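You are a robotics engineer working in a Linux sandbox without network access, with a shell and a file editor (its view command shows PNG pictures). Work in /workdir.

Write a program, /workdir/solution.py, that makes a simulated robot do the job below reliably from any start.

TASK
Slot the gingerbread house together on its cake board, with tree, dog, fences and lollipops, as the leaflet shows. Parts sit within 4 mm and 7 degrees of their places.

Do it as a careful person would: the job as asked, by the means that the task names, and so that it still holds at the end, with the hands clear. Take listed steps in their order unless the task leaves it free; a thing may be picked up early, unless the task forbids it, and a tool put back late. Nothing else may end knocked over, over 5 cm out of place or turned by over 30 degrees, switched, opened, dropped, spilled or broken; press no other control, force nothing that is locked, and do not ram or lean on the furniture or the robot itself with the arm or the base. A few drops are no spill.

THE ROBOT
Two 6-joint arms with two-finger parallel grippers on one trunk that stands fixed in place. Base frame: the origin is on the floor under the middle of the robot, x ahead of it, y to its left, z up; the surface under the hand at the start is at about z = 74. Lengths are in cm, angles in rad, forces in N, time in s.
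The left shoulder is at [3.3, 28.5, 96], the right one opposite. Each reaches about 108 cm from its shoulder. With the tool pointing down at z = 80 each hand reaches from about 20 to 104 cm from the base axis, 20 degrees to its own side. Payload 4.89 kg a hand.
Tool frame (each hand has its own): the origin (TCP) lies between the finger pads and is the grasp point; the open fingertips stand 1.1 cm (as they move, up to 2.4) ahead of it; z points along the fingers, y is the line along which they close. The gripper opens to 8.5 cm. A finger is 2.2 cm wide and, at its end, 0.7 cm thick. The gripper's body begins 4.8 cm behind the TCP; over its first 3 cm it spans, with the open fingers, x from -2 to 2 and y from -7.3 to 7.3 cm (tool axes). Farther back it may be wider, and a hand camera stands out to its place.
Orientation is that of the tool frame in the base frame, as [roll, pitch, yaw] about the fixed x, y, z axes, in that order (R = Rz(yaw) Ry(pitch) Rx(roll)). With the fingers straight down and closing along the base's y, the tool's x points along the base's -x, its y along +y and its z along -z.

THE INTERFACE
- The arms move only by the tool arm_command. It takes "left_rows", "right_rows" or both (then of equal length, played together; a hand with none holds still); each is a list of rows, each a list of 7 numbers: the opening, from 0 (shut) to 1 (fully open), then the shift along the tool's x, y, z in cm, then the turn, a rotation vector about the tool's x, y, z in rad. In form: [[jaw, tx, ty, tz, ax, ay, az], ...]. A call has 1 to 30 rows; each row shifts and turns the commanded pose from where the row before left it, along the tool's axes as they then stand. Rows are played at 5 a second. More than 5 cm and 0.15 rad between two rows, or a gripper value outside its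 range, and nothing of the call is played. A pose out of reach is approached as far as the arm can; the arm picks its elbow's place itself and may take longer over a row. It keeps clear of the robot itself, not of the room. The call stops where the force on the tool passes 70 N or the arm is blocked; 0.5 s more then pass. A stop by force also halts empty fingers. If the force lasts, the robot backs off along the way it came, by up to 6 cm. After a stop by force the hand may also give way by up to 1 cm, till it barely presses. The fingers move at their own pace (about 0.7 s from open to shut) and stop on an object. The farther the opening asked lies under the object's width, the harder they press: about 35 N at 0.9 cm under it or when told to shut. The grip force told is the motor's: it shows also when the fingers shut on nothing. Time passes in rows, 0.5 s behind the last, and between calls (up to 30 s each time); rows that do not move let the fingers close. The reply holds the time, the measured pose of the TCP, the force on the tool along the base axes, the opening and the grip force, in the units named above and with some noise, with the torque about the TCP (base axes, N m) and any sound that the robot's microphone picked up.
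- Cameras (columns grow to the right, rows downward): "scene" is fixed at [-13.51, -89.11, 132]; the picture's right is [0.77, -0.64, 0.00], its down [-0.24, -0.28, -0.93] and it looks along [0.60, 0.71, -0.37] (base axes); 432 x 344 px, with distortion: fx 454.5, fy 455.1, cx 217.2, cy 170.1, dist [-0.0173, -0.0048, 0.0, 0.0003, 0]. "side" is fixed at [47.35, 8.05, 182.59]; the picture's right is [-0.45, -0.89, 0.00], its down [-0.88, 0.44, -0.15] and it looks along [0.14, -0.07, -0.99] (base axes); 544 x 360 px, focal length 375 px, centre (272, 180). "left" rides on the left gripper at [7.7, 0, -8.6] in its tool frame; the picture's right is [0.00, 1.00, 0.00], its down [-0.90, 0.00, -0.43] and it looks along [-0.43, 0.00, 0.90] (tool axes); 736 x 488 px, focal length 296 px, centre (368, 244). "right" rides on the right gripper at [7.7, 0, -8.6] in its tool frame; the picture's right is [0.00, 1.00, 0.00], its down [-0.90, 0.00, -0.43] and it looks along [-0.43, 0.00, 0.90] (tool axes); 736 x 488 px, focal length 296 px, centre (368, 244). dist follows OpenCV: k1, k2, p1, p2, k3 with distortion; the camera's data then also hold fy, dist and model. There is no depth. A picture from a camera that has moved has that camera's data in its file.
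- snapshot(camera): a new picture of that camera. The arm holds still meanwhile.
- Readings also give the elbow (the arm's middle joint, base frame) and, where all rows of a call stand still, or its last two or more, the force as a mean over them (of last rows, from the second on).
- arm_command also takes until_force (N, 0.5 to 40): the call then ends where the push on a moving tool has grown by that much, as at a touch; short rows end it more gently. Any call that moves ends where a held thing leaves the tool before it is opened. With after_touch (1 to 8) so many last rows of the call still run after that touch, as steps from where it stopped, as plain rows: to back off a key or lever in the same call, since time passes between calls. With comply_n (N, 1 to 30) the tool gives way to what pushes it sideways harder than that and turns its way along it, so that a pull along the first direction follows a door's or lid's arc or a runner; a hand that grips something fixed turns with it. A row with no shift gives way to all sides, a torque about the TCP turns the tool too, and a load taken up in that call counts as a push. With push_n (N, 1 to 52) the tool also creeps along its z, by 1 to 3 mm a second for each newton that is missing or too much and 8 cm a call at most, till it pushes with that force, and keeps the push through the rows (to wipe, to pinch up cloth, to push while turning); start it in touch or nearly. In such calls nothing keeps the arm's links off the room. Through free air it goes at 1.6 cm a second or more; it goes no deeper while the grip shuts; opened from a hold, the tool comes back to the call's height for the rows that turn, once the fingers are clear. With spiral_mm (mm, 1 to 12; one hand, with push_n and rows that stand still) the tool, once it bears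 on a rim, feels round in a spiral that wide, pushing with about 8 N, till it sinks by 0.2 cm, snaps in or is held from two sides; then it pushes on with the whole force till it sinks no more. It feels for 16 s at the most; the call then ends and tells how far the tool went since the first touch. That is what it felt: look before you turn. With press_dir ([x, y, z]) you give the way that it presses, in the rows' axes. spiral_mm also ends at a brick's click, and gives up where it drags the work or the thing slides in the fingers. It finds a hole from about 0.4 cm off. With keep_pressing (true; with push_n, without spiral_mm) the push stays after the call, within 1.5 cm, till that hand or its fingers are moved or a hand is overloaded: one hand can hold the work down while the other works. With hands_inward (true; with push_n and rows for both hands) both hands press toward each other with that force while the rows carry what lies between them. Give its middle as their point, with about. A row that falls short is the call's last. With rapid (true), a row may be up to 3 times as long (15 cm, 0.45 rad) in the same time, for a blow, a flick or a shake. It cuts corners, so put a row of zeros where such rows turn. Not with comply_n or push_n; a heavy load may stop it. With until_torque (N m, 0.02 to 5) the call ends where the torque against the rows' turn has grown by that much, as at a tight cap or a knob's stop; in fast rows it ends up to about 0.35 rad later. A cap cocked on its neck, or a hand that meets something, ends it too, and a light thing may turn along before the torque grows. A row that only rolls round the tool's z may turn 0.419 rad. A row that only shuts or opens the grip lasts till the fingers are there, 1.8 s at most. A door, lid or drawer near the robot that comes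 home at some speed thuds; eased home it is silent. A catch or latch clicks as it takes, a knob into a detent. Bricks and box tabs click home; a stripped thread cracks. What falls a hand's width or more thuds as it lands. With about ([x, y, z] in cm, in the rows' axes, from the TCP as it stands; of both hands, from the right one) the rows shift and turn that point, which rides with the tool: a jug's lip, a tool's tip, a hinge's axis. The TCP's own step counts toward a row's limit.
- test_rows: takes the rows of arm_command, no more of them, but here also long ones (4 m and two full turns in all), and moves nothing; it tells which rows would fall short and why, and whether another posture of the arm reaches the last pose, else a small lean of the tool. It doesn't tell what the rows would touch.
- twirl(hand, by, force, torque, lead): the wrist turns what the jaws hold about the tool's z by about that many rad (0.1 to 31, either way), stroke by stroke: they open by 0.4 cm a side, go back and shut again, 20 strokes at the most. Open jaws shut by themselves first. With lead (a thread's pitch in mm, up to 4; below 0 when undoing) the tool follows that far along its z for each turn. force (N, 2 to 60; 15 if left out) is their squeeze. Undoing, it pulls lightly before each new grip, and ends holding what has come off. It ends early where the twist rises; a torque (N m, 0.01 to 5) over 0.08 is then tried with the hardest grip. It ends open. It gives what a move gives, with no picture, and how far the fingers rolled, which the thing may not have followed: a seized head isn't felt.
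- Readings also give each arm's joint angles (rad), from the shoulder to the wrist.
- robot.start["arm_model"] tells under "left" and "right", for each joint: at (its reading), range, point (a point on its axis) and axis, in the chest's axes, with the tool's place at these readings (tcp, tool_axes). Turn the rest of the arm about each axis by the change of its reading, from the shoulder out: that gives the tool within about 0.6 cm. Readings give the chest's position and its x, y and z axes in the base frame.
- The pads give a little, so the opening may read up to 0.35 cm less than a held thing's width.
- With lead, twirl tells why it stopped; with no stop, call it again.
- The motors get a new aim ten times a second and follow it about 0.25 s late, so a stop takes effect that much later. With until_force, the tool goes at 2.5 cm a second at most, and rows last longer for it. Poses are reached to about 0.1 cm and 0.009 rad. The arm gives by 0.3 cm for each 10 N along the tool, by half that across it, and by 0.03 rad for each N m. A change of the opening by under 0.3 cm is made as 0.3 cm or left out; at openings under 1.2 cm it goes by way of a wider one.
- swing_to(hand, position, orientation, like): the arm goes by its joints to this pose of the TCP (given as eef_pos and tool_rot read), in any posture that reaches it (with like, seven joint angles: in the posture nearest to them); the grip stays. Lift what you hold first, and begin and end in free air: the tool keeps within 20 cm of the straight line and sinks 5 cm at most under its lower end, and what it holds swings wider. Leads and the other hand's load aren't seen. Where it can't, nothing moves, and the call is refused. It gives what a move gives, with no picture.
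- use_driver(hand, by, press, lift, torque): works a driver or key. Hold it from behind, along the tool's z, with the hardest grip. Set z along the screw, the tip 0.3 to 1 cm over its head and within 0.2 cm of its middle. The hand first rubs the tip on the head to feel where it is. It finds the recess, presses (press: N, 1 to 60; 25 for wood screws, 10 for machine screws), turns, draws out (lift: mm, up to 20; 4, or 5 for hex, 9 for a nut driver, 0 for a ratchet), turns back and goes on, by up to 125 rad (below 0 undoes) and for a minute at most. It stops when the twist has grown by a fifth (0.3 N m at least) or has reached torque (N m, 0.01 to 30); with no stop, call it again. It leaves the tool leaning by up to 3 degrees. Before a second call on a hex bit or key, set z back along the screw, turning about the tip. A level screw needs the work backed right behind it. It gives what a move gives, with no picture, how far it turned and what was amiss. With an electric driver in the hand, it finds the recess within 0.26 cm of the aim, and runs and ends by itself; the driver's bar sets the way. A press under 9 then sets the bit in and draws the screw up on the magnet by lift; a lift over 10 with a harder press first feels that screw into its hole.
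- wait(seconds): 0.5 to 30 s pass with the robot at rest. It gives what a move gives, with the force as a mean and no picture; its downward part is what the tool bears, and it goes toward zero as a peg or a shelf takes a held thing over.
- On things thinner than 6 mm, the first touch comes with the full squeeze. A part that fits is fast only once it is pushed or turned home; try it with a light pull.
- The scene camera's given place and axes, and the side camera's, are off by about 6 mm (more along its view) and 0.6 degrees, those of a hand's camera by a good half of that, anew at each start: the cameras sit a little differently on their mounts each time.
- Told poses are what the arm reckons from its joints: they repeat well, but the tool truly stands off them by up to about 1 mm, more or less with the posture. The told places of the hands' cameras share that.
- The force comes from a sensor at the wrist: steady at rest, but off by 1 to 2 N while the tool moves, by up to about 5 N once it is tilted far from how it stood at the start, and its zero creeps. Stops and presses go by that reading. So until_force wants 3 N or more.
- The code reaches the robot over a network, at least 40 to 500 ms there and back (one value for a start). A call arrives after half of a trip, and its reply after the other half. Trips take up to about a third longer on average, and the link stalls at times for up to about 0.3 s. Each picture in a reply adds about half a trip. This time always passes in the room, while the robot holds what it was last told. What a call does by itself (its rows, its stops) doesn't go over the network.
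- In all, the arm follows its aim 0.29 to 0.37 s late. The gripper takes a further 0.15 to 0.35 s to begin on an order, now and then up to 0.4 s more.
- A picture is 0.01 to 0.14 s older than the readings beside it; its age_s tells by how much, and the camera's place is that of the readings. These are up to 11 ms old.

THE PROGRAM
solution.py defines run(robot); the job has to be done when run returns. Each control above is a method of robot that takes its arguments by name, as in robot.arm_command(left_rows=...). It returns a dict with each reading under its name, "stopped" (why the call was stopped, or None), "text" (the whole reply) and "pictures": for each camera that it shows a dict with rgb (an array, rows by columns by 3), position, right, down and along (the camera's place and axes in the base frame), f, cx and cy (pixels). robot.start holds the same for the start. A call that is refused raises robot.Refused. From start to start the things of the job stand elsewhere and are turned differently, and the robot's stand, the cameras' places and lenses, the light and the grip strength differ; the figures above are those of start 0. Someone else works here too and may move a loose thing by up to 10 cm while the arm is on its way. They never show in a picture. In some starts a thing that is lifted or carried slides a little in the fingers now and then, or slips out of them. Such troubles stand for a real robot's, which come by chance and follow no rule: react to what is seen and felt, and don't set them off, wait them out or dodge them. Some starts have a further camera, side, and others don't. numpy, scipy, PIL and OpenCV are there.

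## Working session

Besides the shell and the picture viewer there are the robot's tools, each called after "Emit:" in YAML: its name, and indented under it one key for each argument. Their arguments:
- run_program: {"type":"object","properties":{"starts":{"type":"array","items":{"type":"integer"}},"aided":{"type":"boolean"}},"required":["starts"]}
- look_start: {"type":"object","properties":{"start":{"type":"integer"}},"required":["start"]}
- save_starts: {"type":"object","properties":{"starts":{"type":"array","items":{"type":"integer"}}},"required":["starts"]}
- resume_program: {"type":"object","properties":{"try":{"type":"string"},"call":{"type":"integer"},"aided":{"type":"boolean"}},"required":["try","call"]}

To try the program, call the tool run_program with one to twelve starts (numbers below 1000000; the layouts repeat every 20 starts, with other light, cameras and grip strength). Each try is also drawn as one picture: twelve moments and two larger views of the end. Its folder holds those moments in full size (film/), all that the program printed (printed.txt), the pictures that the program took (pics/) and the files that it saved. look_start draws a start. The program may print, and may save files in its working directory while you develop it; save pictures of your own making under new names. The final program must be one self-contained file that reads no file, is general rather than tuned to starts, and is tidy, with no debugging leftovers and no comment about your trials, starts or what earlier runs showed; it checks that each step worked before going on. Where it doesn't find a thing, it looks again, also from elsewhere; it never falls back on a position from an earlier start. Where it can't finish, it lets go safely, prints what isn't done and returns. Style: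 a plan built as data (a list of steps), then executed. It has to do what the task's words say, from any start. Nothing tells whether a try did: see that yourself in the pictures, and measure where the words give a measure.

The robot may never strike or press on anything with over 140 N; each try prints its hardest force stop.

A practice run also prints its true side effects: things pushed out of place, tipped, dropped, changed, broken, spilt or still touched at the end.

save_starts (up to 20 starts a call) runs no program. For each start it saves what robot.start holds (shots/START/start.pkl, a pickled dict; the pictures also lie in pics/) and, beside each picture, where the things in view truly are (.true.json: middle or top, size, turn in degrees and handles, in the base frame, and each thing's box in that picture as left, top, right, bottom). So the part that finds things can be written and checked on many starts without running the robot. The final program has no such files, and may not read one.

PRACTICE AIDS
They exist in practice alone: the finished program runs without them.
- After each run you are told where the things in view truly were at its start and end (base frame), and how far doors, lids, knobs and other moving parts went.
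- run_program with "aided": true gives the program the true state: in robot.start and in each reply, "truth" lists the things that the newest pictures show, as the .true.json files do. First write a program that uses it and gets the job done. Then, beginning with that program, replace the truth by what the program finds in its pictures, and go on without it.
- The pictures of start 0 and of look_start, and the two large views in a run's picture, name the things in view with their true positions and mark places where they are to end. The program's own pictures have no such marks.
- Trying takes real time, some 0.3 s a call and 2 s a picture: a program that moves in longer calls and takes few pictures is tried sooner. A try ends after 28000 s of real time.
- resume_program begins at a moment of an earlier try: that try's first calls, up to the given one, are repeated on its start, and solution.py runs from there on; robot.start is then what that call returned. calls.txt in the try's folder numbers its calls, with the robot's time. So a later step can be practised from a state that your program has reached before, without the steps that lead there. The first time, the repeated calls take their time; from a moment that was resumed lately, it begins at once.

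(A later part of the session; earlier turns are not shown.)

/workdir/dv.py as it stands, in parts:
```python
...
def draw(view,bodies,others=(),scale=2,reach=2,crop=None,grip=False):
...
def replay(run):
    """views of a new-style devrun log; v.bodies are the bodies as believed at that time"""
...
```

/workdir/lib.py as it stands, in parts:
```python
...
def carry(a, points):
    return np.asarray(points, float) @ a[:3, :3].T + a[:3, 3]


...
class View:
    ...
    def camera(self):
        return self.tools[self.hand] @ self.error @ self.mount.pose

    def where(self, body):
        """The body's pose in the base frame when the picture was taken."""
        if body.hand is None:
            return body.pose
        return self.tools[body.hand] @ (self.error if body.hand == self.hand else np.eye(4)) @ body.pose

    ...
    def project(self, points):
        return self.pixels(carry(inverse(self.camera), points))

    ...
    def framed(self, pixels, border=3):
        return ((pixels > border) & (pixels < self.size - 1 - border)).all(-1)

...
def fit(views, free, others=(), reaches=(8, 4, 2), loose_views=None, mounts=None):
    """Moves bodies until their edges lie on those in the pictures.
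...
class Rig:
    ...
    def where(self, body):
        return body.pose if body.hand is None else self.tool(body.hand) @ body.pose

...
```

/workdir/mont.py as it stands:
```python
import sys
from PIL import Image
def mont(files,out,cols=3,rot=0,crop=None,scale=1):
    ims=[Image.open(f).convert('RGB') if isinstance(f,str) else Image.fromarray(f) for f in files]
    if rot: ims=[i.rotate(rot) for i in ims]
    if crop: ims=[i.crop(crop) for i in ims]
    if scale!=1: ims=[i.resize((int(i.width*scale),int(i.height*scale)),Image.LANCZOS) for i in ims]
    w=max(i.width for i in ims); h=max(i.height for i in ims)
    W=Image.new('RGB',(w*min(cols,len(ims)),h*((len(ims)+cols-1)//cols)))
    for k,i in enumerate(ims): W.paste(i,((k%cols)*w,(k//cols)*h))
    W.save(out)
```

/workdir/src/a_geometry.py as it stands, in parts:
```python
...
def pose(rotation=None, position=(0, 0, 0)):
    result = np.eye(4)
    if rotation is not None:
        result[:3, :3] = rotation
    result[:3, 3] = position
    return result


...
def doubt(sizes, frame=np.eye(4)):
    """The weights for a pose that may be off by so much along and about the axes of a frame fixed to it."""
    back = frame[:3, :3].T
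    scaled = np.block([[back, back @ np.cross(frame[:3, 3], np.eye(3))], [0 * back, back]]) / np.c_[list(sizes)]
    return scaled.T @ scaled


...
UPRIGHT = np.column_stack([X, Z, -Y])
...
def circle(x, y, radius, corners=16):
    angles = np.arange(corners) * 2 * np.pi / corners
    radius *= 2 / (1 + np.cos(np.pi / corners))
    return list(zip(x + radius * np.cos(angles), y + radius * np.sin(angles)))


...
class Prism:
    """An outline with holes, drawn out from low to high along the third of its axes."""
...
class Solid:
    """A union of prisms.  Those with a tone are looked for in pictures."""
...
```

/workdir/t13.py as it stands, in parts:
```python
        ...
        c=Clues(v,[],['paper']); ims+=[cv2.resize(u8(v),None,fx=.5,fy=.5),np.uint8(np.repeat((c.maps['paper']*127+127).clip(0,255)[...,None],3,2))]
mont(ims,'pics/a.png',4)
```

```bash
cd /workdir && sed -n '879,1060p' runs/018_start0/trace.txt | grep -v "fit.*lollipop .*=0.[0-3]" | cut -c1-170 | head -130
```

```text
[736] carry_out red lollipop t=1769 cpu=160
[736]  locate red lollipop
[740]   fit [152, 153] red lollipop 126/158=0.80 [ 0.18 -0.41 -0.07][-3.7 -2.3 -9.6]
[740]   fit [152, 153] red lollipop 116/158=0.73 [-0.  -0.  0.02][-0. -0. 0.]
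[740]   fit [152, 153] red lollipop 130/151=0.86 [-0.05 -0.44 -0.09][-3.5 -0. -4.9]
[740]   fit [152, 153] red lollipop 115/158=0.73 [-0.  -0.  0.04][-0. -0.1 0. ]
[740]   fit [152, 153] red lollipop 125/158=0.79 [ 0.35 -0.25 -0.1 ][-1.7 -2.8 2.6]
[740]   fit [152, 153] red lollipop 117/158=0.74 [ 0.02 -0.  0.04][-0. -0.4 0. ]
[740]   fit [152, 153] red lollipop 110/152=0.72 [-0.34 -0.17 -0.05][-1.5 2.2 4.8]
[740]   -> [ 86.73 -20.47  74.37] vs truth [ 0.03  0.13 -0.13] tilt 90
[740]  stances
[740]   TROUBLE no grip takes the red lollipop to its seat
[740]  recover
[740]  locate red lollipop
[744]   fit [154, 155] red lollipop 124/156=0.79 [0.06 0.  0.01][ 0.2 -0.3 -23.2]
[744]   fit [154, 155] red lollipop 113/157=0.72 [-0.03 -0.  0. ][-0.  0.3 -0. ]
[744]   fit [154, 155] red lollipop 110/151=0.73 [ 0.05 -0.  0.06][ -1.  0.3 -12.6]
[744]   fit [154, 155] red lollipop 117/157=0.75 [-0.01 -0.  -0.02][-0.  0.4 -0. ]
[744]   fit [154, 155] red lollipop 122/158=0.77 [ 0.02 0.06 -0.01][ 0.6 0. -2.1]
[744]   fit [154, 155] red lollipop 114/157=0.73 [-0.01 -0.  0.03][-0. 0. -0.]
[744]   fit [154, 155] red lollipop 100/153=0.65 [ 0.05 -0.06 0.02][-0.2 -2.1 -1. ]
[744]   -> [ 86.77 -20.48  74.37] vs truth [ 0.07  0.12 -0.13] tilt 90
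[744]  stances
[744]   -> r/32:w3.0:2.0+2.2 r/63:w3.0:3.6+0.0
[747]  has_moved red lollipop
[747]   fit [156] red lollipop 72/74=0.97 [0.  0.09 0.07][1.8 0.1 1.6]
[747]   -> False
[747]  grasp red lollipop right
[748]   cmd right {'until_force': 4} pos [ 86.72 -23.22  76.67] F [-1.3 -0.8  0.5] w 4.22 | stopped in row 11 (right hand): the force on the tool change | 
[756]   -> width 2.93 grip 1.5 [-1.1 -1.   0. ]
[758]  stances
[758]   -> r:w3.0:0.0+0.0 r/63:w3.0:3.6+0.0
[758]  set_in red lollipop
[767]   gauge red lollipop
[767]    has_moved cake board
[767]     fit [158, 159, 160] cake board 379/393=0.96 [-0.07 -0.04 0.01][-0. -0. -0.]
[767]     -> False
[767]    fit [158, 159, 160] red lollipop 88/147=0.60 [ 0.28 -0.11 -0.1 ][ 1.5 -1.3 3.6]
[767]    fit [158, 159, 160] red lollipop 90/147=0.61 [-0.07 0.59 0.31][ 1.4 -1.  4.5]
[767]    fit [158, 159, 160] red lollipop 78/146=0.53 [-0.19 -0.37 0.44][ 3.4 -1.5 3.5]
[767]    fit [158, 159, 160] red lollipop 80/145=0.55 [ 0.08 -0.76 0.13][-5.2 -0.9 -0.2]
[767]    fit [158, 159, 160] red lollipop 91/145=0.63 [-0.19 -0.23 0.45][-7.4 -0.9 -2.1]
[767]    fit [158, 159, 160] red lollipop 69/145=0.48 [ 0.35 -1.4 -0.15][-4.6 -1.3 -0.2]
[767]    fit [158, 159, 160] red lollipop 64/140=0.46 [-0.33 -0.25 0.54][ 1.6 -2. -1.9]
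[767]    fit [158, 159, 160] red lollipop 81/145=0.56 [ 0.6 -0.43 -0.49][-5.4 -0.8 -0. ]
[767]    fit [158, 159, 160] red lollipop 88/148=0.59 [ 0.39 0.84 -0.23][ 9.8 -1.4 9.6]
[767]    fit [158, 159, 160] red lollipop 86/148=0.58 [-0.04 1.44 0.28][10. -1.4 9.5]
[767]    fit [158, 159, 160] red lollipop 85/147=0.58 [0.01 0.2 0.23][10. -1.5 9. ]
[767]    fit [158, 159, 160] red lollipop 74/145=0.51 [-0.24 -1.6  0.5 ][-14.5 -0.8 -7.9]
[767]    fit [158, 159, 160] red lollipop 76/146=0.52 [ 0.34 -1.43 -0.15][-14.4 -0.9 -6.6]
[767]    fit [158, 159, 160] red lollipop 65/155=0.42 [ 0.57 0.25 -0.02][ 1.2 -4.6 4.4]
[767]    fit [158, 159, 160] red lollipop 70/143=0.49 [0.2 0.89 0.05][13.7 -2.2 11.2]
[767]    fit [158, 159, 160] red lollipop 90/148=0.61 [-0.02 -0.04 0.02][0.1 0.4 2. ] cake board 384/396=0.97 [-0.06 -0.03 0.01][-0. -0. 0.]
[767]    -> vs truth [-0.09  0.12  0.07] tilt 1
[767]   -> False
[767]  stances
[767]   -> r:w3.0:0.0+0.0 r/64:w3.0:3.9+0.0
[767]  set_in red lollipop
[775]   gauge red lollipop
[775]    has_moved cake board
[775]     fit [161, 162, 163] cake board 389/399=0.97 [ 0.  -0.01 0.01][-0. -0. -0.]
[775]     -> False
[775]    fit [161, 162, 163] red lollipop 92/148=0.62 [-0.01 -0.03 0. ][-0.7 0.1 -1.9]
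[775]    fit [161, 162, 163] red lollipop 95/150=0.63 [-0.01 -0.01 0. ][-0.  0.1 -0.6] cake board 386/397=0.97 [0.01 0.  0.01][-0. -0. -0.]
[775]    -> vs truth [-0.05  0.09  0.04] tilt 2
[775]   lower red lollipop
    -0.01 -0.06  1.62 rot [-0.03 -0.07  0.06] F [0.5 0.1 0.1] g 1.7
     0.06  0.02  1.52 rot [-0.03 -0.07  0.06] F [ 0.2 -0.   0.4] g 1.2
    -0.06  0.02  1.52 rot [-0.03 -0.07  0.06] F [ 0.2 -0.1  0. ] g 1.1
     0.02  0.01  1.54 rot [-0.03 -0.07  0.06] F [ 0.3  0.2 -0.3] g 1.1
     0.02  0.04  1.24 rot [-0.03 -0.07  0.06] F [0.6 0.  0.3] g 1.6
     0.04  0.01  0.92 rot [-0.03 -0.07  0.06] F [ 0.3 -0.1  0.1] g 1.5
     0.02  0.02  0.63 rot [-0.03 -0.07  0.06] F [0.7 0.1 0.4] g 1.7
     0.01  0.01  0.32 rot [-0.03 -0.07  0.06] F [ 0.1 -0.   0.2] g 1.8
     0.17  0.01  0.06 rot [-0.14 -0.09  0.13] F [ 0.5 -0.1  0.8] g 1.5
     0.12 -0.01 -0.15 rot [-0.2  -0.15  0.09] F [ 1.4 -0.2  2.5] g 1.2
[792]   gauge red lollipop
[792]    fit [164, 165] red lollipop 39/78=0.50 [-0.08 0.46 0.09][ 3.6 -0.5 0.5]
[792]    fit [164, 165] red lollipop 45/75=0.60 [ 0.11 -0.43 -0.22][2.2 1.2 4.3]
[792]    fit [164, 165] red lollipop 50/88=0.57 [ 0.45 1.95 -0.4 ][12.4 -1.6 7.4]
[792]    fit [164, 165] red lollipop 37/77=0.48 [-0.26 0.03 0.28][-0.6 -0.2 -2.8]
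[792]    fit [164, 165] red lollipop 45/76=0.59 [-0.17 -0.98 0.08][-2.7 1.2 -0.3]
[792]    fit [164, 165] red lollipop 37/75=0.49 [ 0.25 0.23 -0.33][-1.2 0.1 -2.3]
[792]    fit [164, 165] red lollipop 43/79=0.54 [-0.01 0.78 -0.03][7. 0.7 7.4]
[792]    fit [164, 165] red lollipop 39/80=0.49 [-0.33 0.8  0.44][2.1 0.4 4. ]
[792]    fit [164, 165] red lollipop 45/81=0.56 [ 0.41 -0.19 -0.43][1.3 0.5 5.6]
[792]    fit [164, 165] red lollipop 48/100=0.48 [ 0.79 -1.22 -0.49][-13.2 -4.3 -10.5]
[792]    fit [164, 165] red lollipop 46/90=0.51 [-0.12 -0.74 0.36][-1.9 -2.6 -4.6]
[792]    fit [164, 165] red lollipop 44/78=0.56 [ 0.18 -0.14 -0.09][-4.1 -0.4 -1.4]
[792]    fit [164, 165] red lollipop 43/88=0.49 [ 0.73 -0.26 -0.44][-0. -4. -1.6]
[792]    fit [164, 165] red lollipop 49/94=0.52 [ 0.45 -0.64 0.16][-6.4 -5.9 -7. ]
[792]    fit [164, 165] red lollipop 38/79=0.48 [ 0.01 -0.21 0.08][-0.8 -0.9 -1.2]
[792]    -> vs truth [ 0.04 -0.59  0.  ] tilt 0
[793]   TROUBLE the red lollipop hasn't gone home
[793]  recover
[795]  stances
[795]   -> r:w3.0:0.0+0.0 l/36:w3.0:1.5+0.0
[795]  hand_over red lollipop
[802]   gauge red lollipop
[802]    fit [167, 168, 169] red lollipop 148/217=0.68 [-0.3 -1.41 0.31][-11.6  1.8 -5. ]
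[802]    -> vs truth [0.01 0.14 0.06] tilt 14
[803]   grasp red lollipop left
[805]    -> width 2.93 grip 2.0 [3.8 0.9 0.6]
[810]  stances
[810]   -> l:w3.0:0.0+0.0 l/36:w3.0:1.5+0.0
[810]  set_in red lollipop
[819]   gauge red lollipop
[819]    has_moved cake board
[819]     fit [171, 172, 173] cake board 551/566=0.97 [ 0.07 -0.02 0. ][ 0. 0. -0.]
[819]     -> False
[819]    fit [171, 172, 173] red lollipop 49/80=0.61 [ 0.07 0.59 -0.23][ 2.3 -0.7 2. ]
[819]    fit [171, 172, 173] red lollipop 47/79=0.59 [-0.04 0.08 -0.01][0.5 0.4 0.7] cake board 558/572=0.98 [ 0.07 -0.02 0. ][ 0. 0. -0.]
[819]    -> vs truth [-0.08  0.26 -0.42] tilt 1
[819]   lower red lollipop
    -0.06  0.25  1.41 rot [ 0.25 -0.18 -0.02] F [-0.2  0.6  0.4] g 1.9
    -0.01  0.03  1.56 rot [ 0.25 -0.18 -0.08] F [-0.3  0.6  0.5] g 1.8
    -0.07 -0.03  1.51 rot [-0.13  0.18 -0.03] F [0.  0.1 0.2] g 2.2
    -0.02  0.04  1.56 rot [-0.13  0.18 -0.03] F [-0.2  0.1 -0.1] g 2.0
    -0.01  0.03  1.23 rot [-0.13  0.18 -0.03] F [-0.1  0.1  0.2] g 1.9
    -0.00  0.04  0.95 rot [-0.13  0.18 -0.03] F [-0.1  0.2  0.5] g 1.8
    -0.02  0.03  0.73 rot [-0.02  0.17 -0.03] F [-0.1  0.4  2.5] g 2.7
    -0.04  0.30  0.91 rot [ 0.25 -0.18 -0.08] F [-0.  -0.  -0.1] g 2.2
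     0.06  0.12  1.03 rot [-0.02  0.17 -0.03] F [ 0.3  0.2 -0. ] g 1.7
     0.12  0.04  0.99 rot [-0.02  0.17 -0.03] F [ 0.1  0.2 -0.1] g 1.8
     0.17  0.13  1.09 rot [-0.17 -0.5  -0.07] F [ 0.3  0.1 -0.1] g 2.0
     0.16  0.12  0.76 rot [-0.17 -0.5  -0.07] F [-0.2 -0.1  0.1] g 1.3
     0.16  0.12  0.48 rot [-0.05 -0.46 -0.04] F [-0.1 -0.1  1.4] g 1.7
     0.17  0.11  0.20 rot [-0.17 -0.55 -0.1 ] F [ 0.1  0.4 -0.4] g 0.1
     0.18  0.11 -0.12 rot [-0.17 -0.55 -0.1 ] F [0.  0.  0.2] g 0.1
     0.19  0.10 -0.39 rot [-0.17 -0.55 -0.1 ] F [0.6 0.2 0.6] g 0.1
```

```bash
cd /workdir && cat > t17.py <<'EOF'
from dv import *
from mont import mont
V,M=replay('018_start0')
ims=[]
for n,k in ((154,156),(155,156),(156,156),(161,163),(162,163),(163,163),(164,164),(165,164)):
    v=V[n]; w=V[k]
    part=[b for b in w.bodies if 'red' in b.name][0]
    c=v.project(carry(v.where(part),np.array([[0,0,4.0]])))[0]; r=v.focal*5/np.linalg.norm(carry(v.where(part),4*Z)-v.camera[:3,3])
    sc=int(np.ceil(225/r))
    im=draw(v,[part],w.bodies,sc,3,(max(c[0]-r,0),max(c[1]-r,0),c[0]+r,c[1]+r)); s=450/max(im.shape[:2]); ims.append(cv2.resize(im,None,fx=s,fy=s,interpolation=cv2.INTER_AREA))
mont(ims,'pics/a.png',4)
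EOF
python3 t17.py
```

```text
(no output)
```

View /workdir/pics/a.png

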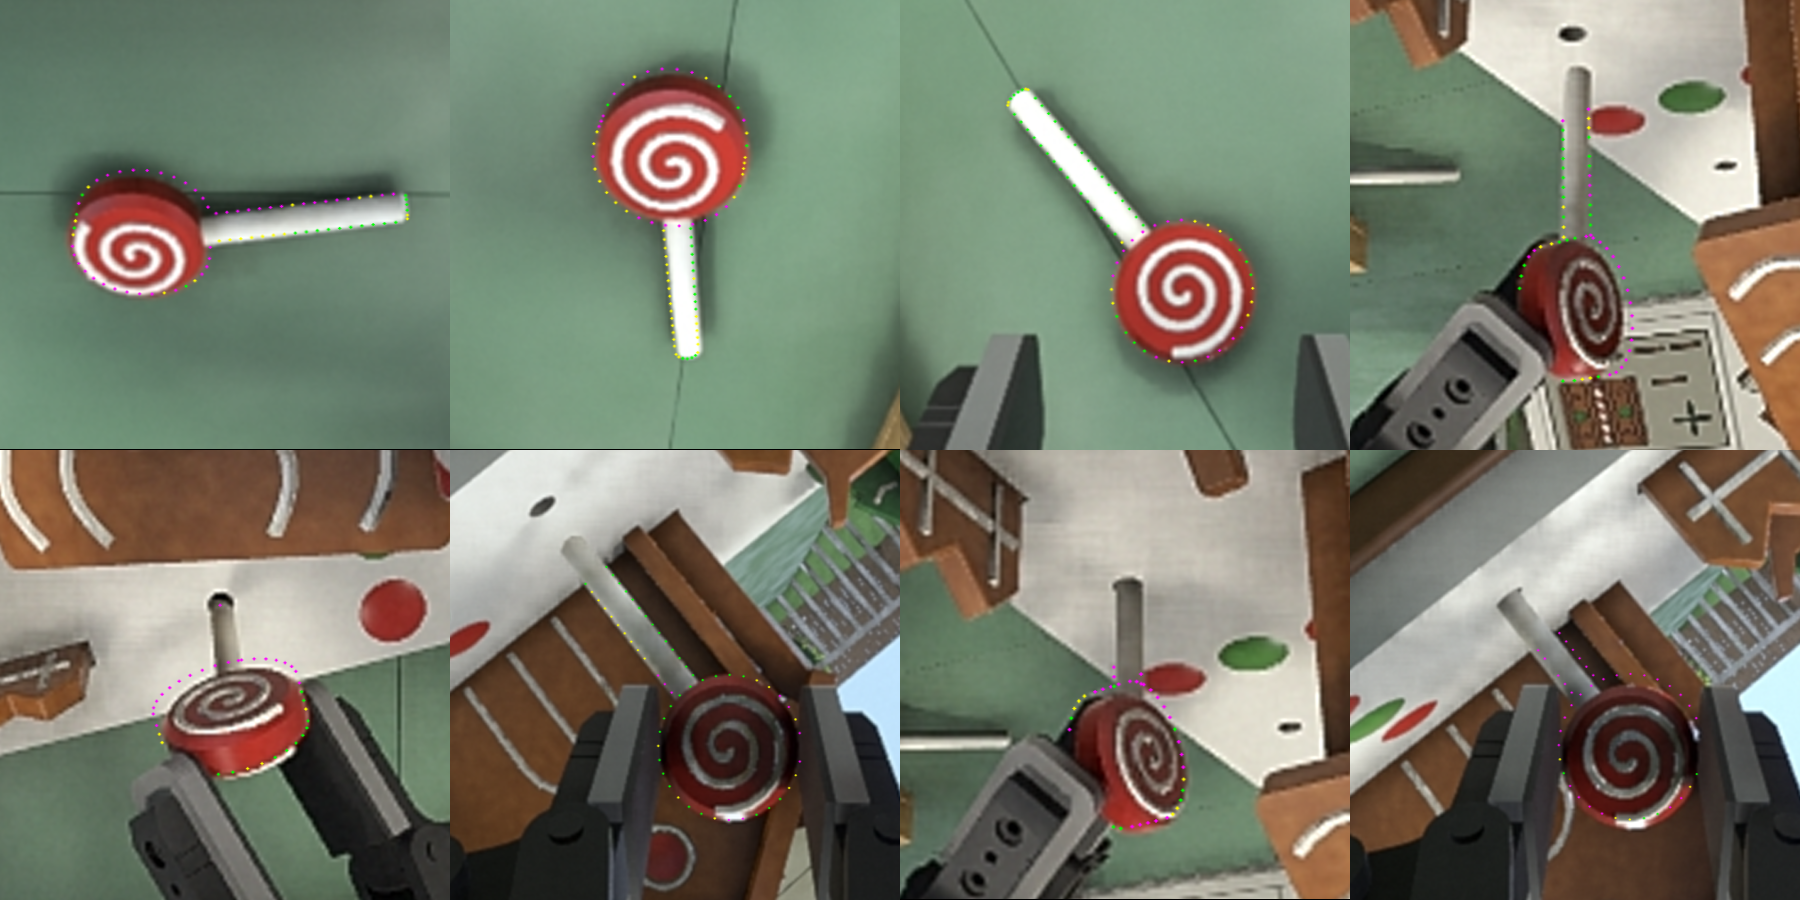

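```bash
cd /workdir && cat src/a_geometry.py | sed -n 95,278p; cat > t17.py <<'EOF'
from dv import *
V,M=replay('018_start0')
def lol(t,r,tone='red',rs=.3,h=5.9):
    return Solid([Prism([circle(0, h, r, 32)], -t/2, t/2, tone, UPRIGHT),Prism([circle(0, 0, rs)], 0.1, 4.45, "white")], 0.25)
print([t for t in V[156].log['truth'] if 'lolli' in t['name']])
for ids,k in (([152,153,154,155,156],156),([158,159,160,161,162,163],163),([167,168,169],170)):
  vs=V[ids]; w=V[k]; B=w.bodies; part=[b for b in B if 'red' in b.name][0]
  if k==170: w=V[169]; B=w.bodies; part=[b for b in B if 'red' in b.name][0]; part.pose=V[164].all[13+2].pose if 0 else part.pose
  p0=part.pose.copy(); print(ids)
  for t,r in ((1,1.5),(.9,1.5),(.8,1.5),(.7,1.5),(.6,1.5),(.8,1.47),(.8,1.44),(.7,1.47)):
    part.pose=p0.copy(); part.solid=lol(t,r)
    m=fit(vs,{part:doubt((.4,.4,.4,.2,.2,.2))},B,(12,8,4,2,2))[part]
    W=vs[-1].where(part); print(t,r,m,carry(W,part.solid.middle),W[2,:3])
EOF
python3 t17.py
```

```text
    result = np.tile(np.eye(4), (len(vectors), 1, 1))
    result[:, :3, :3] = Rotation.from_rotvec(vectors).as_matrix()
    return result


def doubt(sizes, frame=np.eye(4)):
    """The weights for a pose that may be off by so much along and about the axes of a frame fixed to it."""
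    back = frame[:3, :3].T
    scaled = np.block([[back, back @ np.cross(frame[:3, 3], np.eye(3))], [0 * back, back]]) / np.c_[list(sizes)]
    return scaled.T @ scaled


# ----------------------------------------------------------------- solids

FLAT = np.eye(3)
UPRIGHT = np.column_stack([X, Z, -Y])
SIDEWAYS = np.column_stack([Y, Z, X])


def box(x0, x1, y0, y1):
    return [(x0, y0), (x1, y0), (x1, y1), (x0, y1)]


def centred(x, y, length, width):
    return box(x - length / 2, x + length / 2, y - width / 2, y + width / 2)


def circle(x, y, radius, corners=16):
    angles = np.arange(corners) * 2 * np.pi / corners
    radius *= 2 / (1 + np.cos(np.pi / corners))
    return list(zip(x + radius * np.cos(angles), y + radius * np.sin(angles)))


def mirrored(half):
    """The closed outline whose right half is given from the bottom up."""
    return list(half) + [(-x, y) for x, y in reversed(half) if x > 0]


def clipped(length, width, corner):
    x, y = length / 2, width / 2
    return mirrored([(x - corner, -y), (x, corner - y), (x, y - corner), (x - corner, y)])


class Prism:
    """An outline with holes, drawn out from low to high along the third of its axes."""

    def __init__(self, rings, low, high, tone=None, basis=FLAT, creases=False):
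        self.low, self.high, self.tone, self.basis, self.creases = low, high, tone, basis, creases
        self.rings = []
        for index, ring in enumerate(rings):
            ring = np.array(ring, float)
            area = np.sum(ring[:, 0] * np.roll(ring[:, 1], -1) - ring[:, 1] * np.roll(ring[:, 0], -1))
            self.rings.append(ring if (area > 0) == (index == 0) else ring[::-1])
        self.starts = np.vstack(self.rings)
        self.sides = np.vstack([np.roll(ring, -1, 0) - ring for ring in self.rings])
        self.least = np.r_[self.starts.min(0), low]
        self.most = np.r_[self.starts.max(0), high]

    def moved(self, offset):
        u, v, w = offset @ self.basis
        return Prism([ring + (u, v) for ring in self.rings], self.low + w, self.high + w, self.tone, self.basis)

    def _inside(self, points):
        u, v = points[:, :1] - self.starts[:, 0], points[:, 1:2] - self.starts[:, 1]
        du, dv = self.sides.T
        straddles = (v >= 0) != (v >= dv)
        return (straddles & ((u * dv - v * du) * dv < 0)).sum(1) % 2 == 1

    def distance(self, points, within):
        """Signed distance of the points; beyond `within` it is only a lower bound."""
        local = points @ self.basis
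        result = np.linalg.norm(np.maximum(np.maximum(self.least - local, local - self.most), 0), axis=1)
        near = np.flatnonzero(result < within)
        if len(near):
            local = local[near]
            offsets = local[:, None, :2] - self.starts
            share = np.clip((offsets * self.sides).sum(2) / (self.sides ** 2).sum(1), 0, 1)
            across = np.sqrt(((offsets - share[..., None] * self.sides) ** 2).sum(2).min(1))
            across[self._inside(local)] *= -1
            along = np.maximum(self.low - local[:, 2], local[:, 2] - self.high)
            result[near] = (np.hypot(np.maximum(across, 0), np.maximum(along, 0))
                            + np.minimum(np.maximum(across, along), 0))
        return result

    def first_hit(self, origin, rays):
        """How many of its own lengths each ray runs before it meets the prism."""
        origin, rays = origin @ self.basis, rays @ self.basis
        rays = np.where(np.abs(rays) < 1e-9, 1e-9, rays)
        a, b = (self.least - 1e-4 - origin) / rays, (self.most + 1e-4 - origin) / rays
        enter, leave = np.maximum(np.minimum(a, b).max(1), 0), np.maximum(a, b).min(1)
        result = np.full(len(rays), np.inf)
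        near = np.flatnonzero(enter < leave)
        if len(near):
            rays, enter, leave = rays[near], enter[near], leave[near]
            offsets = self.starts - origin[:2]
            cross = rays[:, :1] * self.sides[:, 1] - rays[:, 1:2] * self.sides[:, 0]
            cross = np.where(np.abs(cross) < 1e-12, 1e-12, cross)
            run = (offsets[:, 0] * self.sides[:, 1] - offsets[:, 1] * self.sides[:, 0]) / cross
            share = (offsets[:, 0] * rays[:, 1:2] - offsets[:, 1] * rays[:, :1]) / cross
            meets = (share >= 0) & (share <= 1) & (run >= enter[:, None]) & (run <= leave[:, None])
            result[near] = np.where(self._inside(origin + rays * enter[:, None]), enter,
                                    np.where(meets, run, np.inf).min(1))
        return result

    def edges(self, spacing):
        """Rows of point, tangent, the normals of both faces there, and whether it is a top edge."""
        rows = []
        for ring in self.rings:
            sides = np.c_[np.roll(ring, -1, 0) - ring, np.zeros(len(ring))]
            normals = unit(np.cross(sides, Z))
            for corner, side, normal, before in zip(ring, sides, normals, np.roll(normals, 1, 0)):
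                count = max(1, round(np.linalg.norm(side) / spacing))
                for share in (np.arange(count) + 0.5) / count:
                    for level, cap in ((self.low, -Z), (self.high, Z)):
                        rows.append(np.r_[np.r_[corner, level] + share * side, unit(side), cap, normal,
                                          self.creases and cap[2] > 0])
                if np.cross(before, normal)[2] > 0:
                    count = max(3, round((self.high - self.low) / spacing))
                    for share in (np.arange(count) + 1) / (count + 1):
                        rows.append(np.r_[corner, self.low + share * (self.high - self.low), Z, before, normal, 0])
        rows = np.array(rows)
        rows[:, :12] = (rows[:, :12].reshape(-1, 3) @ self.basis.T).reshape(-1, 12)
        return rows

    def filling(self):
        """Points spread through the prism, or over its top if that has creases."""
        points = np.random.default_rng(0).uniform(self.least, self.most, (400, 3))
        points[:, 2] = self.high if self.creases else points[:, 2]
        return points[self._inside(points)][:150 if self.creases else 70] @ self.basis.T

    def seen_area(self, directions):
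        """About how large the prism looks along these unit vectors."""
        face = abs(np.sum(self.starts[:, 0] * self.sides[:, 1] - self.starts[:, 1] * self.sides[:, 0])) / 2
        side = 0 if self.creases else np.sqrt(face) * (self.high - self.low)
        cosine = np.abs(directions @ self.basis[:, 2]).clip(0, 1)
        return face * cosine + side * np.sqrt(1 - cosine ** 2)


class Solid:
    """A union of prisms.  Those with a tone are looked for in pictures."""

    def __init__(self, prisms, spacing=0.35):
        self.prisms = prisms
        self.shown = [prism for prism in prisms if prism.tone]
        parts = [prism.edges(spacing) for prism in prisms]
        rows = np.vstack(parts)
        tones = np.concatenate([[prism.tone or ""] * len(part) for prism, part in zip(prisms, parts)])
        self.outline = rows[:, :3]
        self.middle = (self.outline.min(0) + self.outline.max(0)) / 2
        self.radius = np.linalg.norm(self.outline - self.middle, axis=1).max()
        self.edges, self.tones = rows[tones != ""], tones[tones != ""]
        _, spread = np.unique(np.floor(self.outline / 0.6), axis=0, return_index=True)
        self.skin = self.outline[spread]

    def distance(self, points, within=3.0):
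        return np.min([prism.distance(points, within) for prism in self.prisms], 0)


@dataclass(eq=False)
class Body:
    """A solid somewhere: in the base frame, or in the tool frame of the hand that holds it."""
    solid: Solid
    pose: np.ndarray
    name: str = ""
    hand: str = None

    @property
    def middle(self):
        return carry(self.pose, self.solid.middle)

    def level_doubt(self, *sizes):
        """The doubt along and about the base's axes, at the body's middle."""
        return doubt(sizes, inverse(self.pose) @ shift(self.middle))


def clearance(first, first_pose, second, second_pose, within=3.0):
    """The gap between two solids, told exactly up to `within`; below zero they overlap."""
    relative = inverse(second_pose) @ first_pose
    apart = np.linalg.norm(carry(relative, first.middle) - second.middle) - first.radius - second.radius
    if apart > within:
        return within
    return min(within, second.distance(carry(relative, first.skin), within).min(),
               first.distance(carry(inverse(relative), second.skin), within).min())
[{'name': 'red lollipop', 'centre': [86.7, -20.6, 74.5], 'size': [3.0, 1.0, 7.4], 'yaw': 9.0, 'tilt': 90, 'foot_top_z': [74.0, 75.0]}, {'name': 'yellow lollipop', 'centre': [73.9, -8.4, 75.0], 'size': [3.0, 1.0, 7.4], 'yaw': 42.0, 'tilt': 78, 'foot_top_z': [72.8, 77.3]}]
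[152, 153, 154, 155, 156]
1 1.5 Match(expected=398, found=302) [ 86.744 -20.566  74.496] [-0.309  0.951 -0.025]
0.9 1.5 Match(expected=390, found=304) [ 86.746 -20.559  74.504] [-0.268  0.963 -0.023]
0.8 1.5 Match(expected=382, found=313) [ 86.759 -20.558  74.468] [-0.207  0.978 -0.037]
0.7 1.5 Match(expected=382, found=316) [ 86.765 -20.567  74.471] [-0.085  0.996 -0.03 ]
0.6 1.5 Match(expected=387, found=334) [ 86.748 -20.559  74.489] [-0.048  0.998 -0.026]
0.8 1.47 Match(expected=381, found=332) [ 86.75  -20.542  74.483] [-0.093  0.995 -0.025]
0.8 1.44 Match(expected=385, found=328) [ 86.745 -20.521  74.491] [-0.032  0.999 -0.019]
0.7 1.47 Match(expected=383, found=332) [ 86.747 -20.536  74.49 ] [-0.039  0.999 -0.024]
[158, 159, 160, 161, 162, 163]
1 1.5 Match(expected=295, found=182) [66.577  2.794 81.362] [-0.003 -0.016  1.   ]
0.9 1.5 Match(expected=295, found=208) [66.576  2.789 81.36 ] [-0.005 -0.018  1.   ]
0.8 1.5 Match(expected=287, found=204) [66.577  2.783 81.358] [-0.005 -0.024  1.   ]
0.7 1.5 Match(expected=288, found=211) [66.58   2.777 81.358] [-0.003 -0.035  0.999]
0.6 1.5 Match(expected=285, found=215) [66.586  2.77  81.351] [ 0.    -0.044  0.999]
0.8 1.47 Match(expected=291, found=212) [66.583  2.777 81.326] [ 0.001 -0.032  0.999]
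0.8 1.44 Match(expected=289, found=198) [66.585  2.773 81.281] [ 0.001 -0.036  0.999]
0.7 1.47 Match(expected=290, found=213) [66.587  2.771 81.323] [ 0.002 -0.04   0.999]
[167, 168, 169]
1 1.5 Match(expected=215, found=151) [ 54.582 -39.079  81.277] [-0.236  0.078  0.969]
0.9 1.5 Match(expected=217, found=165) [ 54.589 -39.086  81.273] [-0.228  0.09   0.97 ]
0.8 1.5 Match(expected=214, found=164) [ 54.591 -39.094  81.267] [-0.224  0.093  0.97 ]
0.7 1.5 Match(expected=215, found=173) [ 54.595 -39.079  81.26 ] [-0.221  0.109  0.969]
0.6 1.5 Match(expected=218, found=169) [ 54.605 -39.06   81.249] [-0.219  0.116  0.969]
0.8 1.47 Match(expected=217, found=171) [ 54.603 -39.104  81.226] [-0.22   0.101  0.97 ]
0.8 1.44 Match(expected=221, found=169) [ 54.608 -39.112  81.182] [-0.22   0.102  0.97 ]
0.7 1.47 Match(expected=219, found=169) [ 54.611 -39.085  81.215] [-0.218  0.112  0.97 ]
```

```bash
cd /workdir && cat > t17.py <<'EOF'
from dv import *
from mont import mont
V,M=replay('018_start0')
ims=[]
for n,k in ((152,156),(154,156),(158,160),(159,160),(162,163),(167,169)):
    v=V[n]; w=V[k]
    part=[b for b in w.bodies if 'red' in b.name][0]
    c=v.project(carry(v.where(part),np.array([[0,0,5.9]])))[0]; r=v.focal*2.3/np.linalg.norm(carry(v.where(part),5.9*Z)-v.camera[:3,3])
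    sc=int(np.ceil(225/r))
    im=draw(v,[],w.bodies,sc,3,(max(c[0]-r,0),max(c[1]-r,0),c[0]+r,c[1]+r)); s=450/max(im.shape[:2]); ims.append(cv2.resize(im,None,fx=s,fy=s,interpolation=cv2.INTER_AREA))
mont(ims,'pics/a.png',3)
EOF
python3 t17.py
```

```text
(no output)
```

View /workdir/pics/a.png

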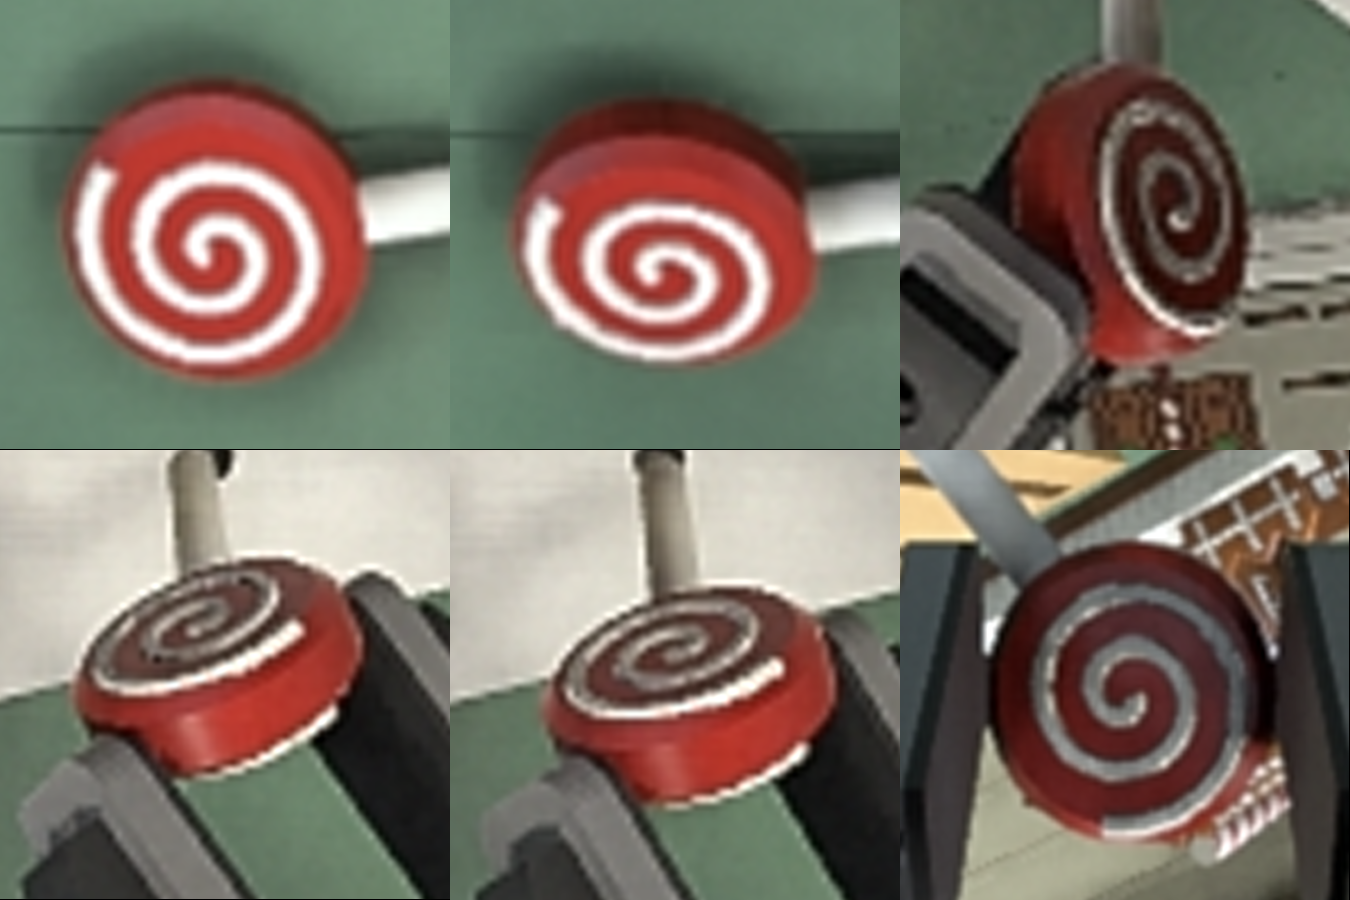

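```bash
cd /workdir && grep -n -A12 "find_part peppermint" runs/018_start5/trace.txt | cut -c1-150 | head -60; grep -n "carry_out\|TROUBLE" runs/018_start5/trace.txt | cut -c1-120 | head -20
```

```text
89:[47]  find_part peppermint stick
90-[47]   fit 20 peppermint stick 722/1169=0.62 [ 0.07 -0.26 0.02][-0.6 -1.3 -2. ]
91-[47]   fit 20 peppermint stick 698/1171=0.60 [-0.  -0.08 -0.08][-0.2 -0. -0. ]
92-[47]   fit 20 peppermint stick 704/1172=0.60 [0.26 0.09 0.12][ 0.4 -6. -4.4]
93-[47]   fit 20 peppermint stick 707/1171=0.60 [0.02 0.09 0.07][-0.1 -0.  0. ]
94-[47]   fit 20 peppermint stick 701/1172=0.60 [ 0.08 0.22 -0.35][-4.4 5.3 0.9]
95-[47]   fit 20 peppermint stick 702/1172=0.60 [0.07 0.06 0.01][-0.  0.  0.2]
96-[47]   fit 20 peppermint stick 571/1160=0.49 [ 0.03 -0.05 0.04][-0.6 2.4 -1.3]
97-[47]   fit 20 peppermint stick 573/1160=0.49 [ 0.01 -0.02 -0.06][-0. 0. -0.]
98-[47]   fit 20 peppermint stick 585/1227=0.48 [ 0.01 -0.84 0.08][ 0.1 -5.1 0.2]
99-[47]   fit 20 peppermint stick 588/1224=0.48 [-0.03 -0.12 -0.07][ 0.1 0. -0. ]
100-[47]   fit 20 peppermint stick 547/1166=0.47 [0.45 0.01 0.03][ 0.1 -3. -5.8]
101-[47]   fit 20 peppermint stick 552/1166=0.47 [ 0.01 -0.  0.06][-0. -0. -0.]
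--
512:[412]    find_part peppermint stick
513-[412]     fit [82, 83, 84, 85] peppermint stick 145/311=0.47 [ 0.06 -0.11 -0.47][5.2 0.2 0.5]
514-[412]     fit [82, 83, 84, 85] peppermint stick 145/311=0.47 [-0.02 -0.04 0. ][-0. -0. -0.]
515-[412]     fit [82, 83, 84, 85] peppermint stick 149/311=0.48 [ 0.38 -0.04 -0.09][ 1. -1.1 4.7]
516-[412]     fit [82, 83, 84, 85] peppermint stick 150/311=0.48 [-0.01 0.  -0.02][ 0.1 0. -0. ]
517-[412]     fit [82, 83, 84, 85] peppermint stick 147/311=0.47 [ 0.41 -0.06 -0.06][0.4 0.1 5. ]
518-[412]     fit [82, 83, 84, 85] peppermint stick 147/311=0.47 [-0.  0.01 -0.02][ 0. -0. -0.]
519-[412]     fit [82, 83, 84, 85] peppermint stick 147/311=0.47 [ 0.17 0.14 -0.51][-6.2 -0.4 -0.2]
520-[412]     fit [82, 83, 84, 85] peppermint stick 145/311=0.47 [0.02 0.01 0.01][ 0. -0. -0.]
521-[412]     fit [82, 83, 84, 85] peppermint stick 159/311=0.51 [ 0.2  0.14 -0.07][1.7 0.6 2.7]
522-[412]     fit [82, 83, 84, 85] peppermint stick 160/311=0.51 [-0.  0.  -0.02][ 0.1 -0. -0. ]
523-[412]     fit [82, 83, 84, 85] peppermint stick 159/311=0.51 [0.15 0.24 0.04][ 1. -0.2 2.3]
524-[412]     fit [82, 83, 84, 85] peppermint stick 160/311=0.51 [-0.  0.06 -0.02][0.1 0. 0. ]
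--
539:[428]    find_part peppermint stick
540-[428]     fit 12 peppermint stick 343/692=0.50 [0.04 0.21 0.01][ 0.5 -0.7 1.4]
541-[428]     fit 12 peppermint stick 341/692=0.49 [ 0.  -0.07 -0.03][0. 0. 0.]
542-[428]     fit 12 peppermint stick 326/687=0.47 [ 0.14 -0.15 -0.48][3.7 1.2 2.4]
543-[428]     fit 12 peppermint stick 329/687=0.48 [-0.01 -0.03 -0. ][ 0.  0. -0.1]
544-[428]     fit 12 peppermint stick 340/691=0.49 [ 0.16 -0.13 -0.06][ 1.4 -0.1 2.3]
545-[428]     fit 12 peppermint stick 340/692=0.49 [-0.01 -0.1 -0.04][ 0.1 0. -0. ]
546-[428]     fit 12 peppermint stick 331/691=0.48 [-0.01 -0.21 -0.04][ 0. -0.3 0.2]
547-[428]     fit 12 peppermint stick 331/691=0.48 [-0.01 -0.06 -0.01][ 0.1 -0. -0. ]
548-[428]     fit 12 peppermint stick 327/687=0.48 [0.35 0.21 0.09][ 0.1 0.3 -2.7]
549-[428]     fit 12 peppermint stick 325/686=0.47 [0.  0.06 0.01][ 0.1 -0. -0. ]
550-[428]     fit 12 peppermint stick 320/688=0.47 [ 0.02 0.5 -0.81][-7.7 -0.1 1.7]
551-[428]     fit 12 peppermint stick 316/689=0.46 [ 0.03 -0.09 0. ][ 0.  0. -0.1]
--
566:[446]    find_part peppermint stick
567-[446]     fit 20 peppermint stick 602/1305=0.46 [ 0.02 -0.52 0.01][-0.4 -0. -0.9]
568-[446]     fit 20 peppermint stick 606/1305=0.46 [-0.01 -0.16 -0.03][ 0.1 0. -0. ]
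569-[446]     fit 20 peppermint stick 620/1308=0.47 [ 0.1 -0.38 0.03][-0.3 -5.4 -1.7]
570-[446]     fit 20 peppermint stick 618/1311=0.47 [ 0.  -0.11 -0.06][0.1 0. 0. ]
571-[446]     fit 20 peppermint stick 607/1304=0.47 [ 0.09 -0.22 -0.43][ 1.8 -0.6 2. ]
572-[446]     fit 20 peppermint stick 604/1302=0.46 [-0.01 -0.03 -0. ][ 0. -0. -0.1]
573-[446]     fit 20 peppermint stick 607/1303=0.47 [0.45 0.08 0.09][-0.7 -2. -4.7]
574-[446]     fit 20 peppermint stick 610/1308=0.47 [-0.  0.  0.02][ 0.1 0. -0. ]
575-[446]     fit 20 peppermint stick 616/1306=0.47 [ 0.1 -0.2  0.02][-0.1 -2.1 0.8]
576-[446]     fit 20 peppermint stick 617/1307=0.47 [-0.  0.01 -0.01][ 0.1 -0. -0. ]
577-[446]     fit 20 peppermint stick 605/1310=0.46 [0.34 0.46 0.04][ 0.3 2. -3.9]
578-[446]     fit 20 peppermint stick 606/1309=0.46 [0.01 0.14 0.03][ 0.1 0. -0. ]
--
598:[455]    find_part peppermint stick
599-[455]     fit [102, 103, 104, 105] peppermint stick 146/311=0.47 [ 0.24 -0.57 -0.49][4.9 0.4 4. ]
600-[455]     fit [102, 103, 104, 105] peppermint stick 144/311=0.46 [-0.02 -0.04 -0.01][ 0. -0. -0.1]
601-[455]     fit [102, 103, 104, 105] peppermint stick 149/312=0.48 [-0.05 0.  -0.21][ 2.9 0.2 -0.3]
108:[47] carry_out door gable t=130 cpu=57
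157:[104] carry_out window gable t=285 cpu=61
201:[152] carry_out wall t=398 cpu=66
268:[223] carry_out wall t=555 cpu=73
334:[292] carry_out roof panel t=711 cpu=80
428:[344] carry_out roof panel t=824 cpu=87
498:[397] carry_out peppermint stick t=949 cpu=93
584:[446]    TROUBLE the peppermint stick wasn't found
585:[446]   TROUBLE the peppermint stick wasn't found
670:[489]    TROUBLE the peppermint stick wasn't found
671:[489]   TROUBLE the peppermint stick wasn't found
756:[532]    TROUBLE the peppermint stick wasn't found
757:[532]   TROUBLE the peppermint stick wasn't found
842:[575]    TROUBLE the peppermint stick wasn't found
843:[575]   TROUBLE the peppermint stick wasn't found
928:[618]    TROUBLE the peppermint stick wasn't found
929:[618]   TROUBLE the peppermint stick wasn't found
1014:[661]    TROUBLE the peppermint stick wasn't found
1015:[661]   TROUBLE the peppermint stick wasn't found
1100:[703]    TROUBLE the peppermint stick wasn't found
```

```bash
cd /workdir && cat > t17.py <<'EOF'
from dv import *
from mont import mont
V,M=replay('018_start5')
w=V[20]; B=w.bodies
t=[t for t in V[0].log['truth']+V[5].log['truth']+V[3].log['truth'] if 'pepper' in t['name']][0]; print(t)
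ims=[]
for n in range(20):
    v=V[n]
    c=v.project(np.array([t['centre']]))[0]; r=v.focal*10/np.linalg.norm(t['centre']-v.camera[:3,3])
    if not v.framed(c): continue
    sc=int(np.ceil(150/r))
    im=draw(v,[],B,sc,3,(max(c[0]-r,0),max(c[1]-r,0),c[0]+r,c[1]+r)); s=240/max(im.shape[:2]); ims.append(cv2.resize(im,None,fx=s,fy=s,interpolation=cv2.INTER_AREA)); print(n,end=' ')
mont(ims,'pics/a.png',6)
EOF
python3 t17.py
```

```text
{'name': 'peppermint stick', 'centre': [79.6, -21.8, 74.7], 'size': [1.4, 11.0, 1.4], 'yaw': -5.0, 'tilt': 0, 'foot_top_z': [74.0, 75.4]}
0 1 2 3 5 6 7 8 9 10 12 13 14 15 16 18 
```

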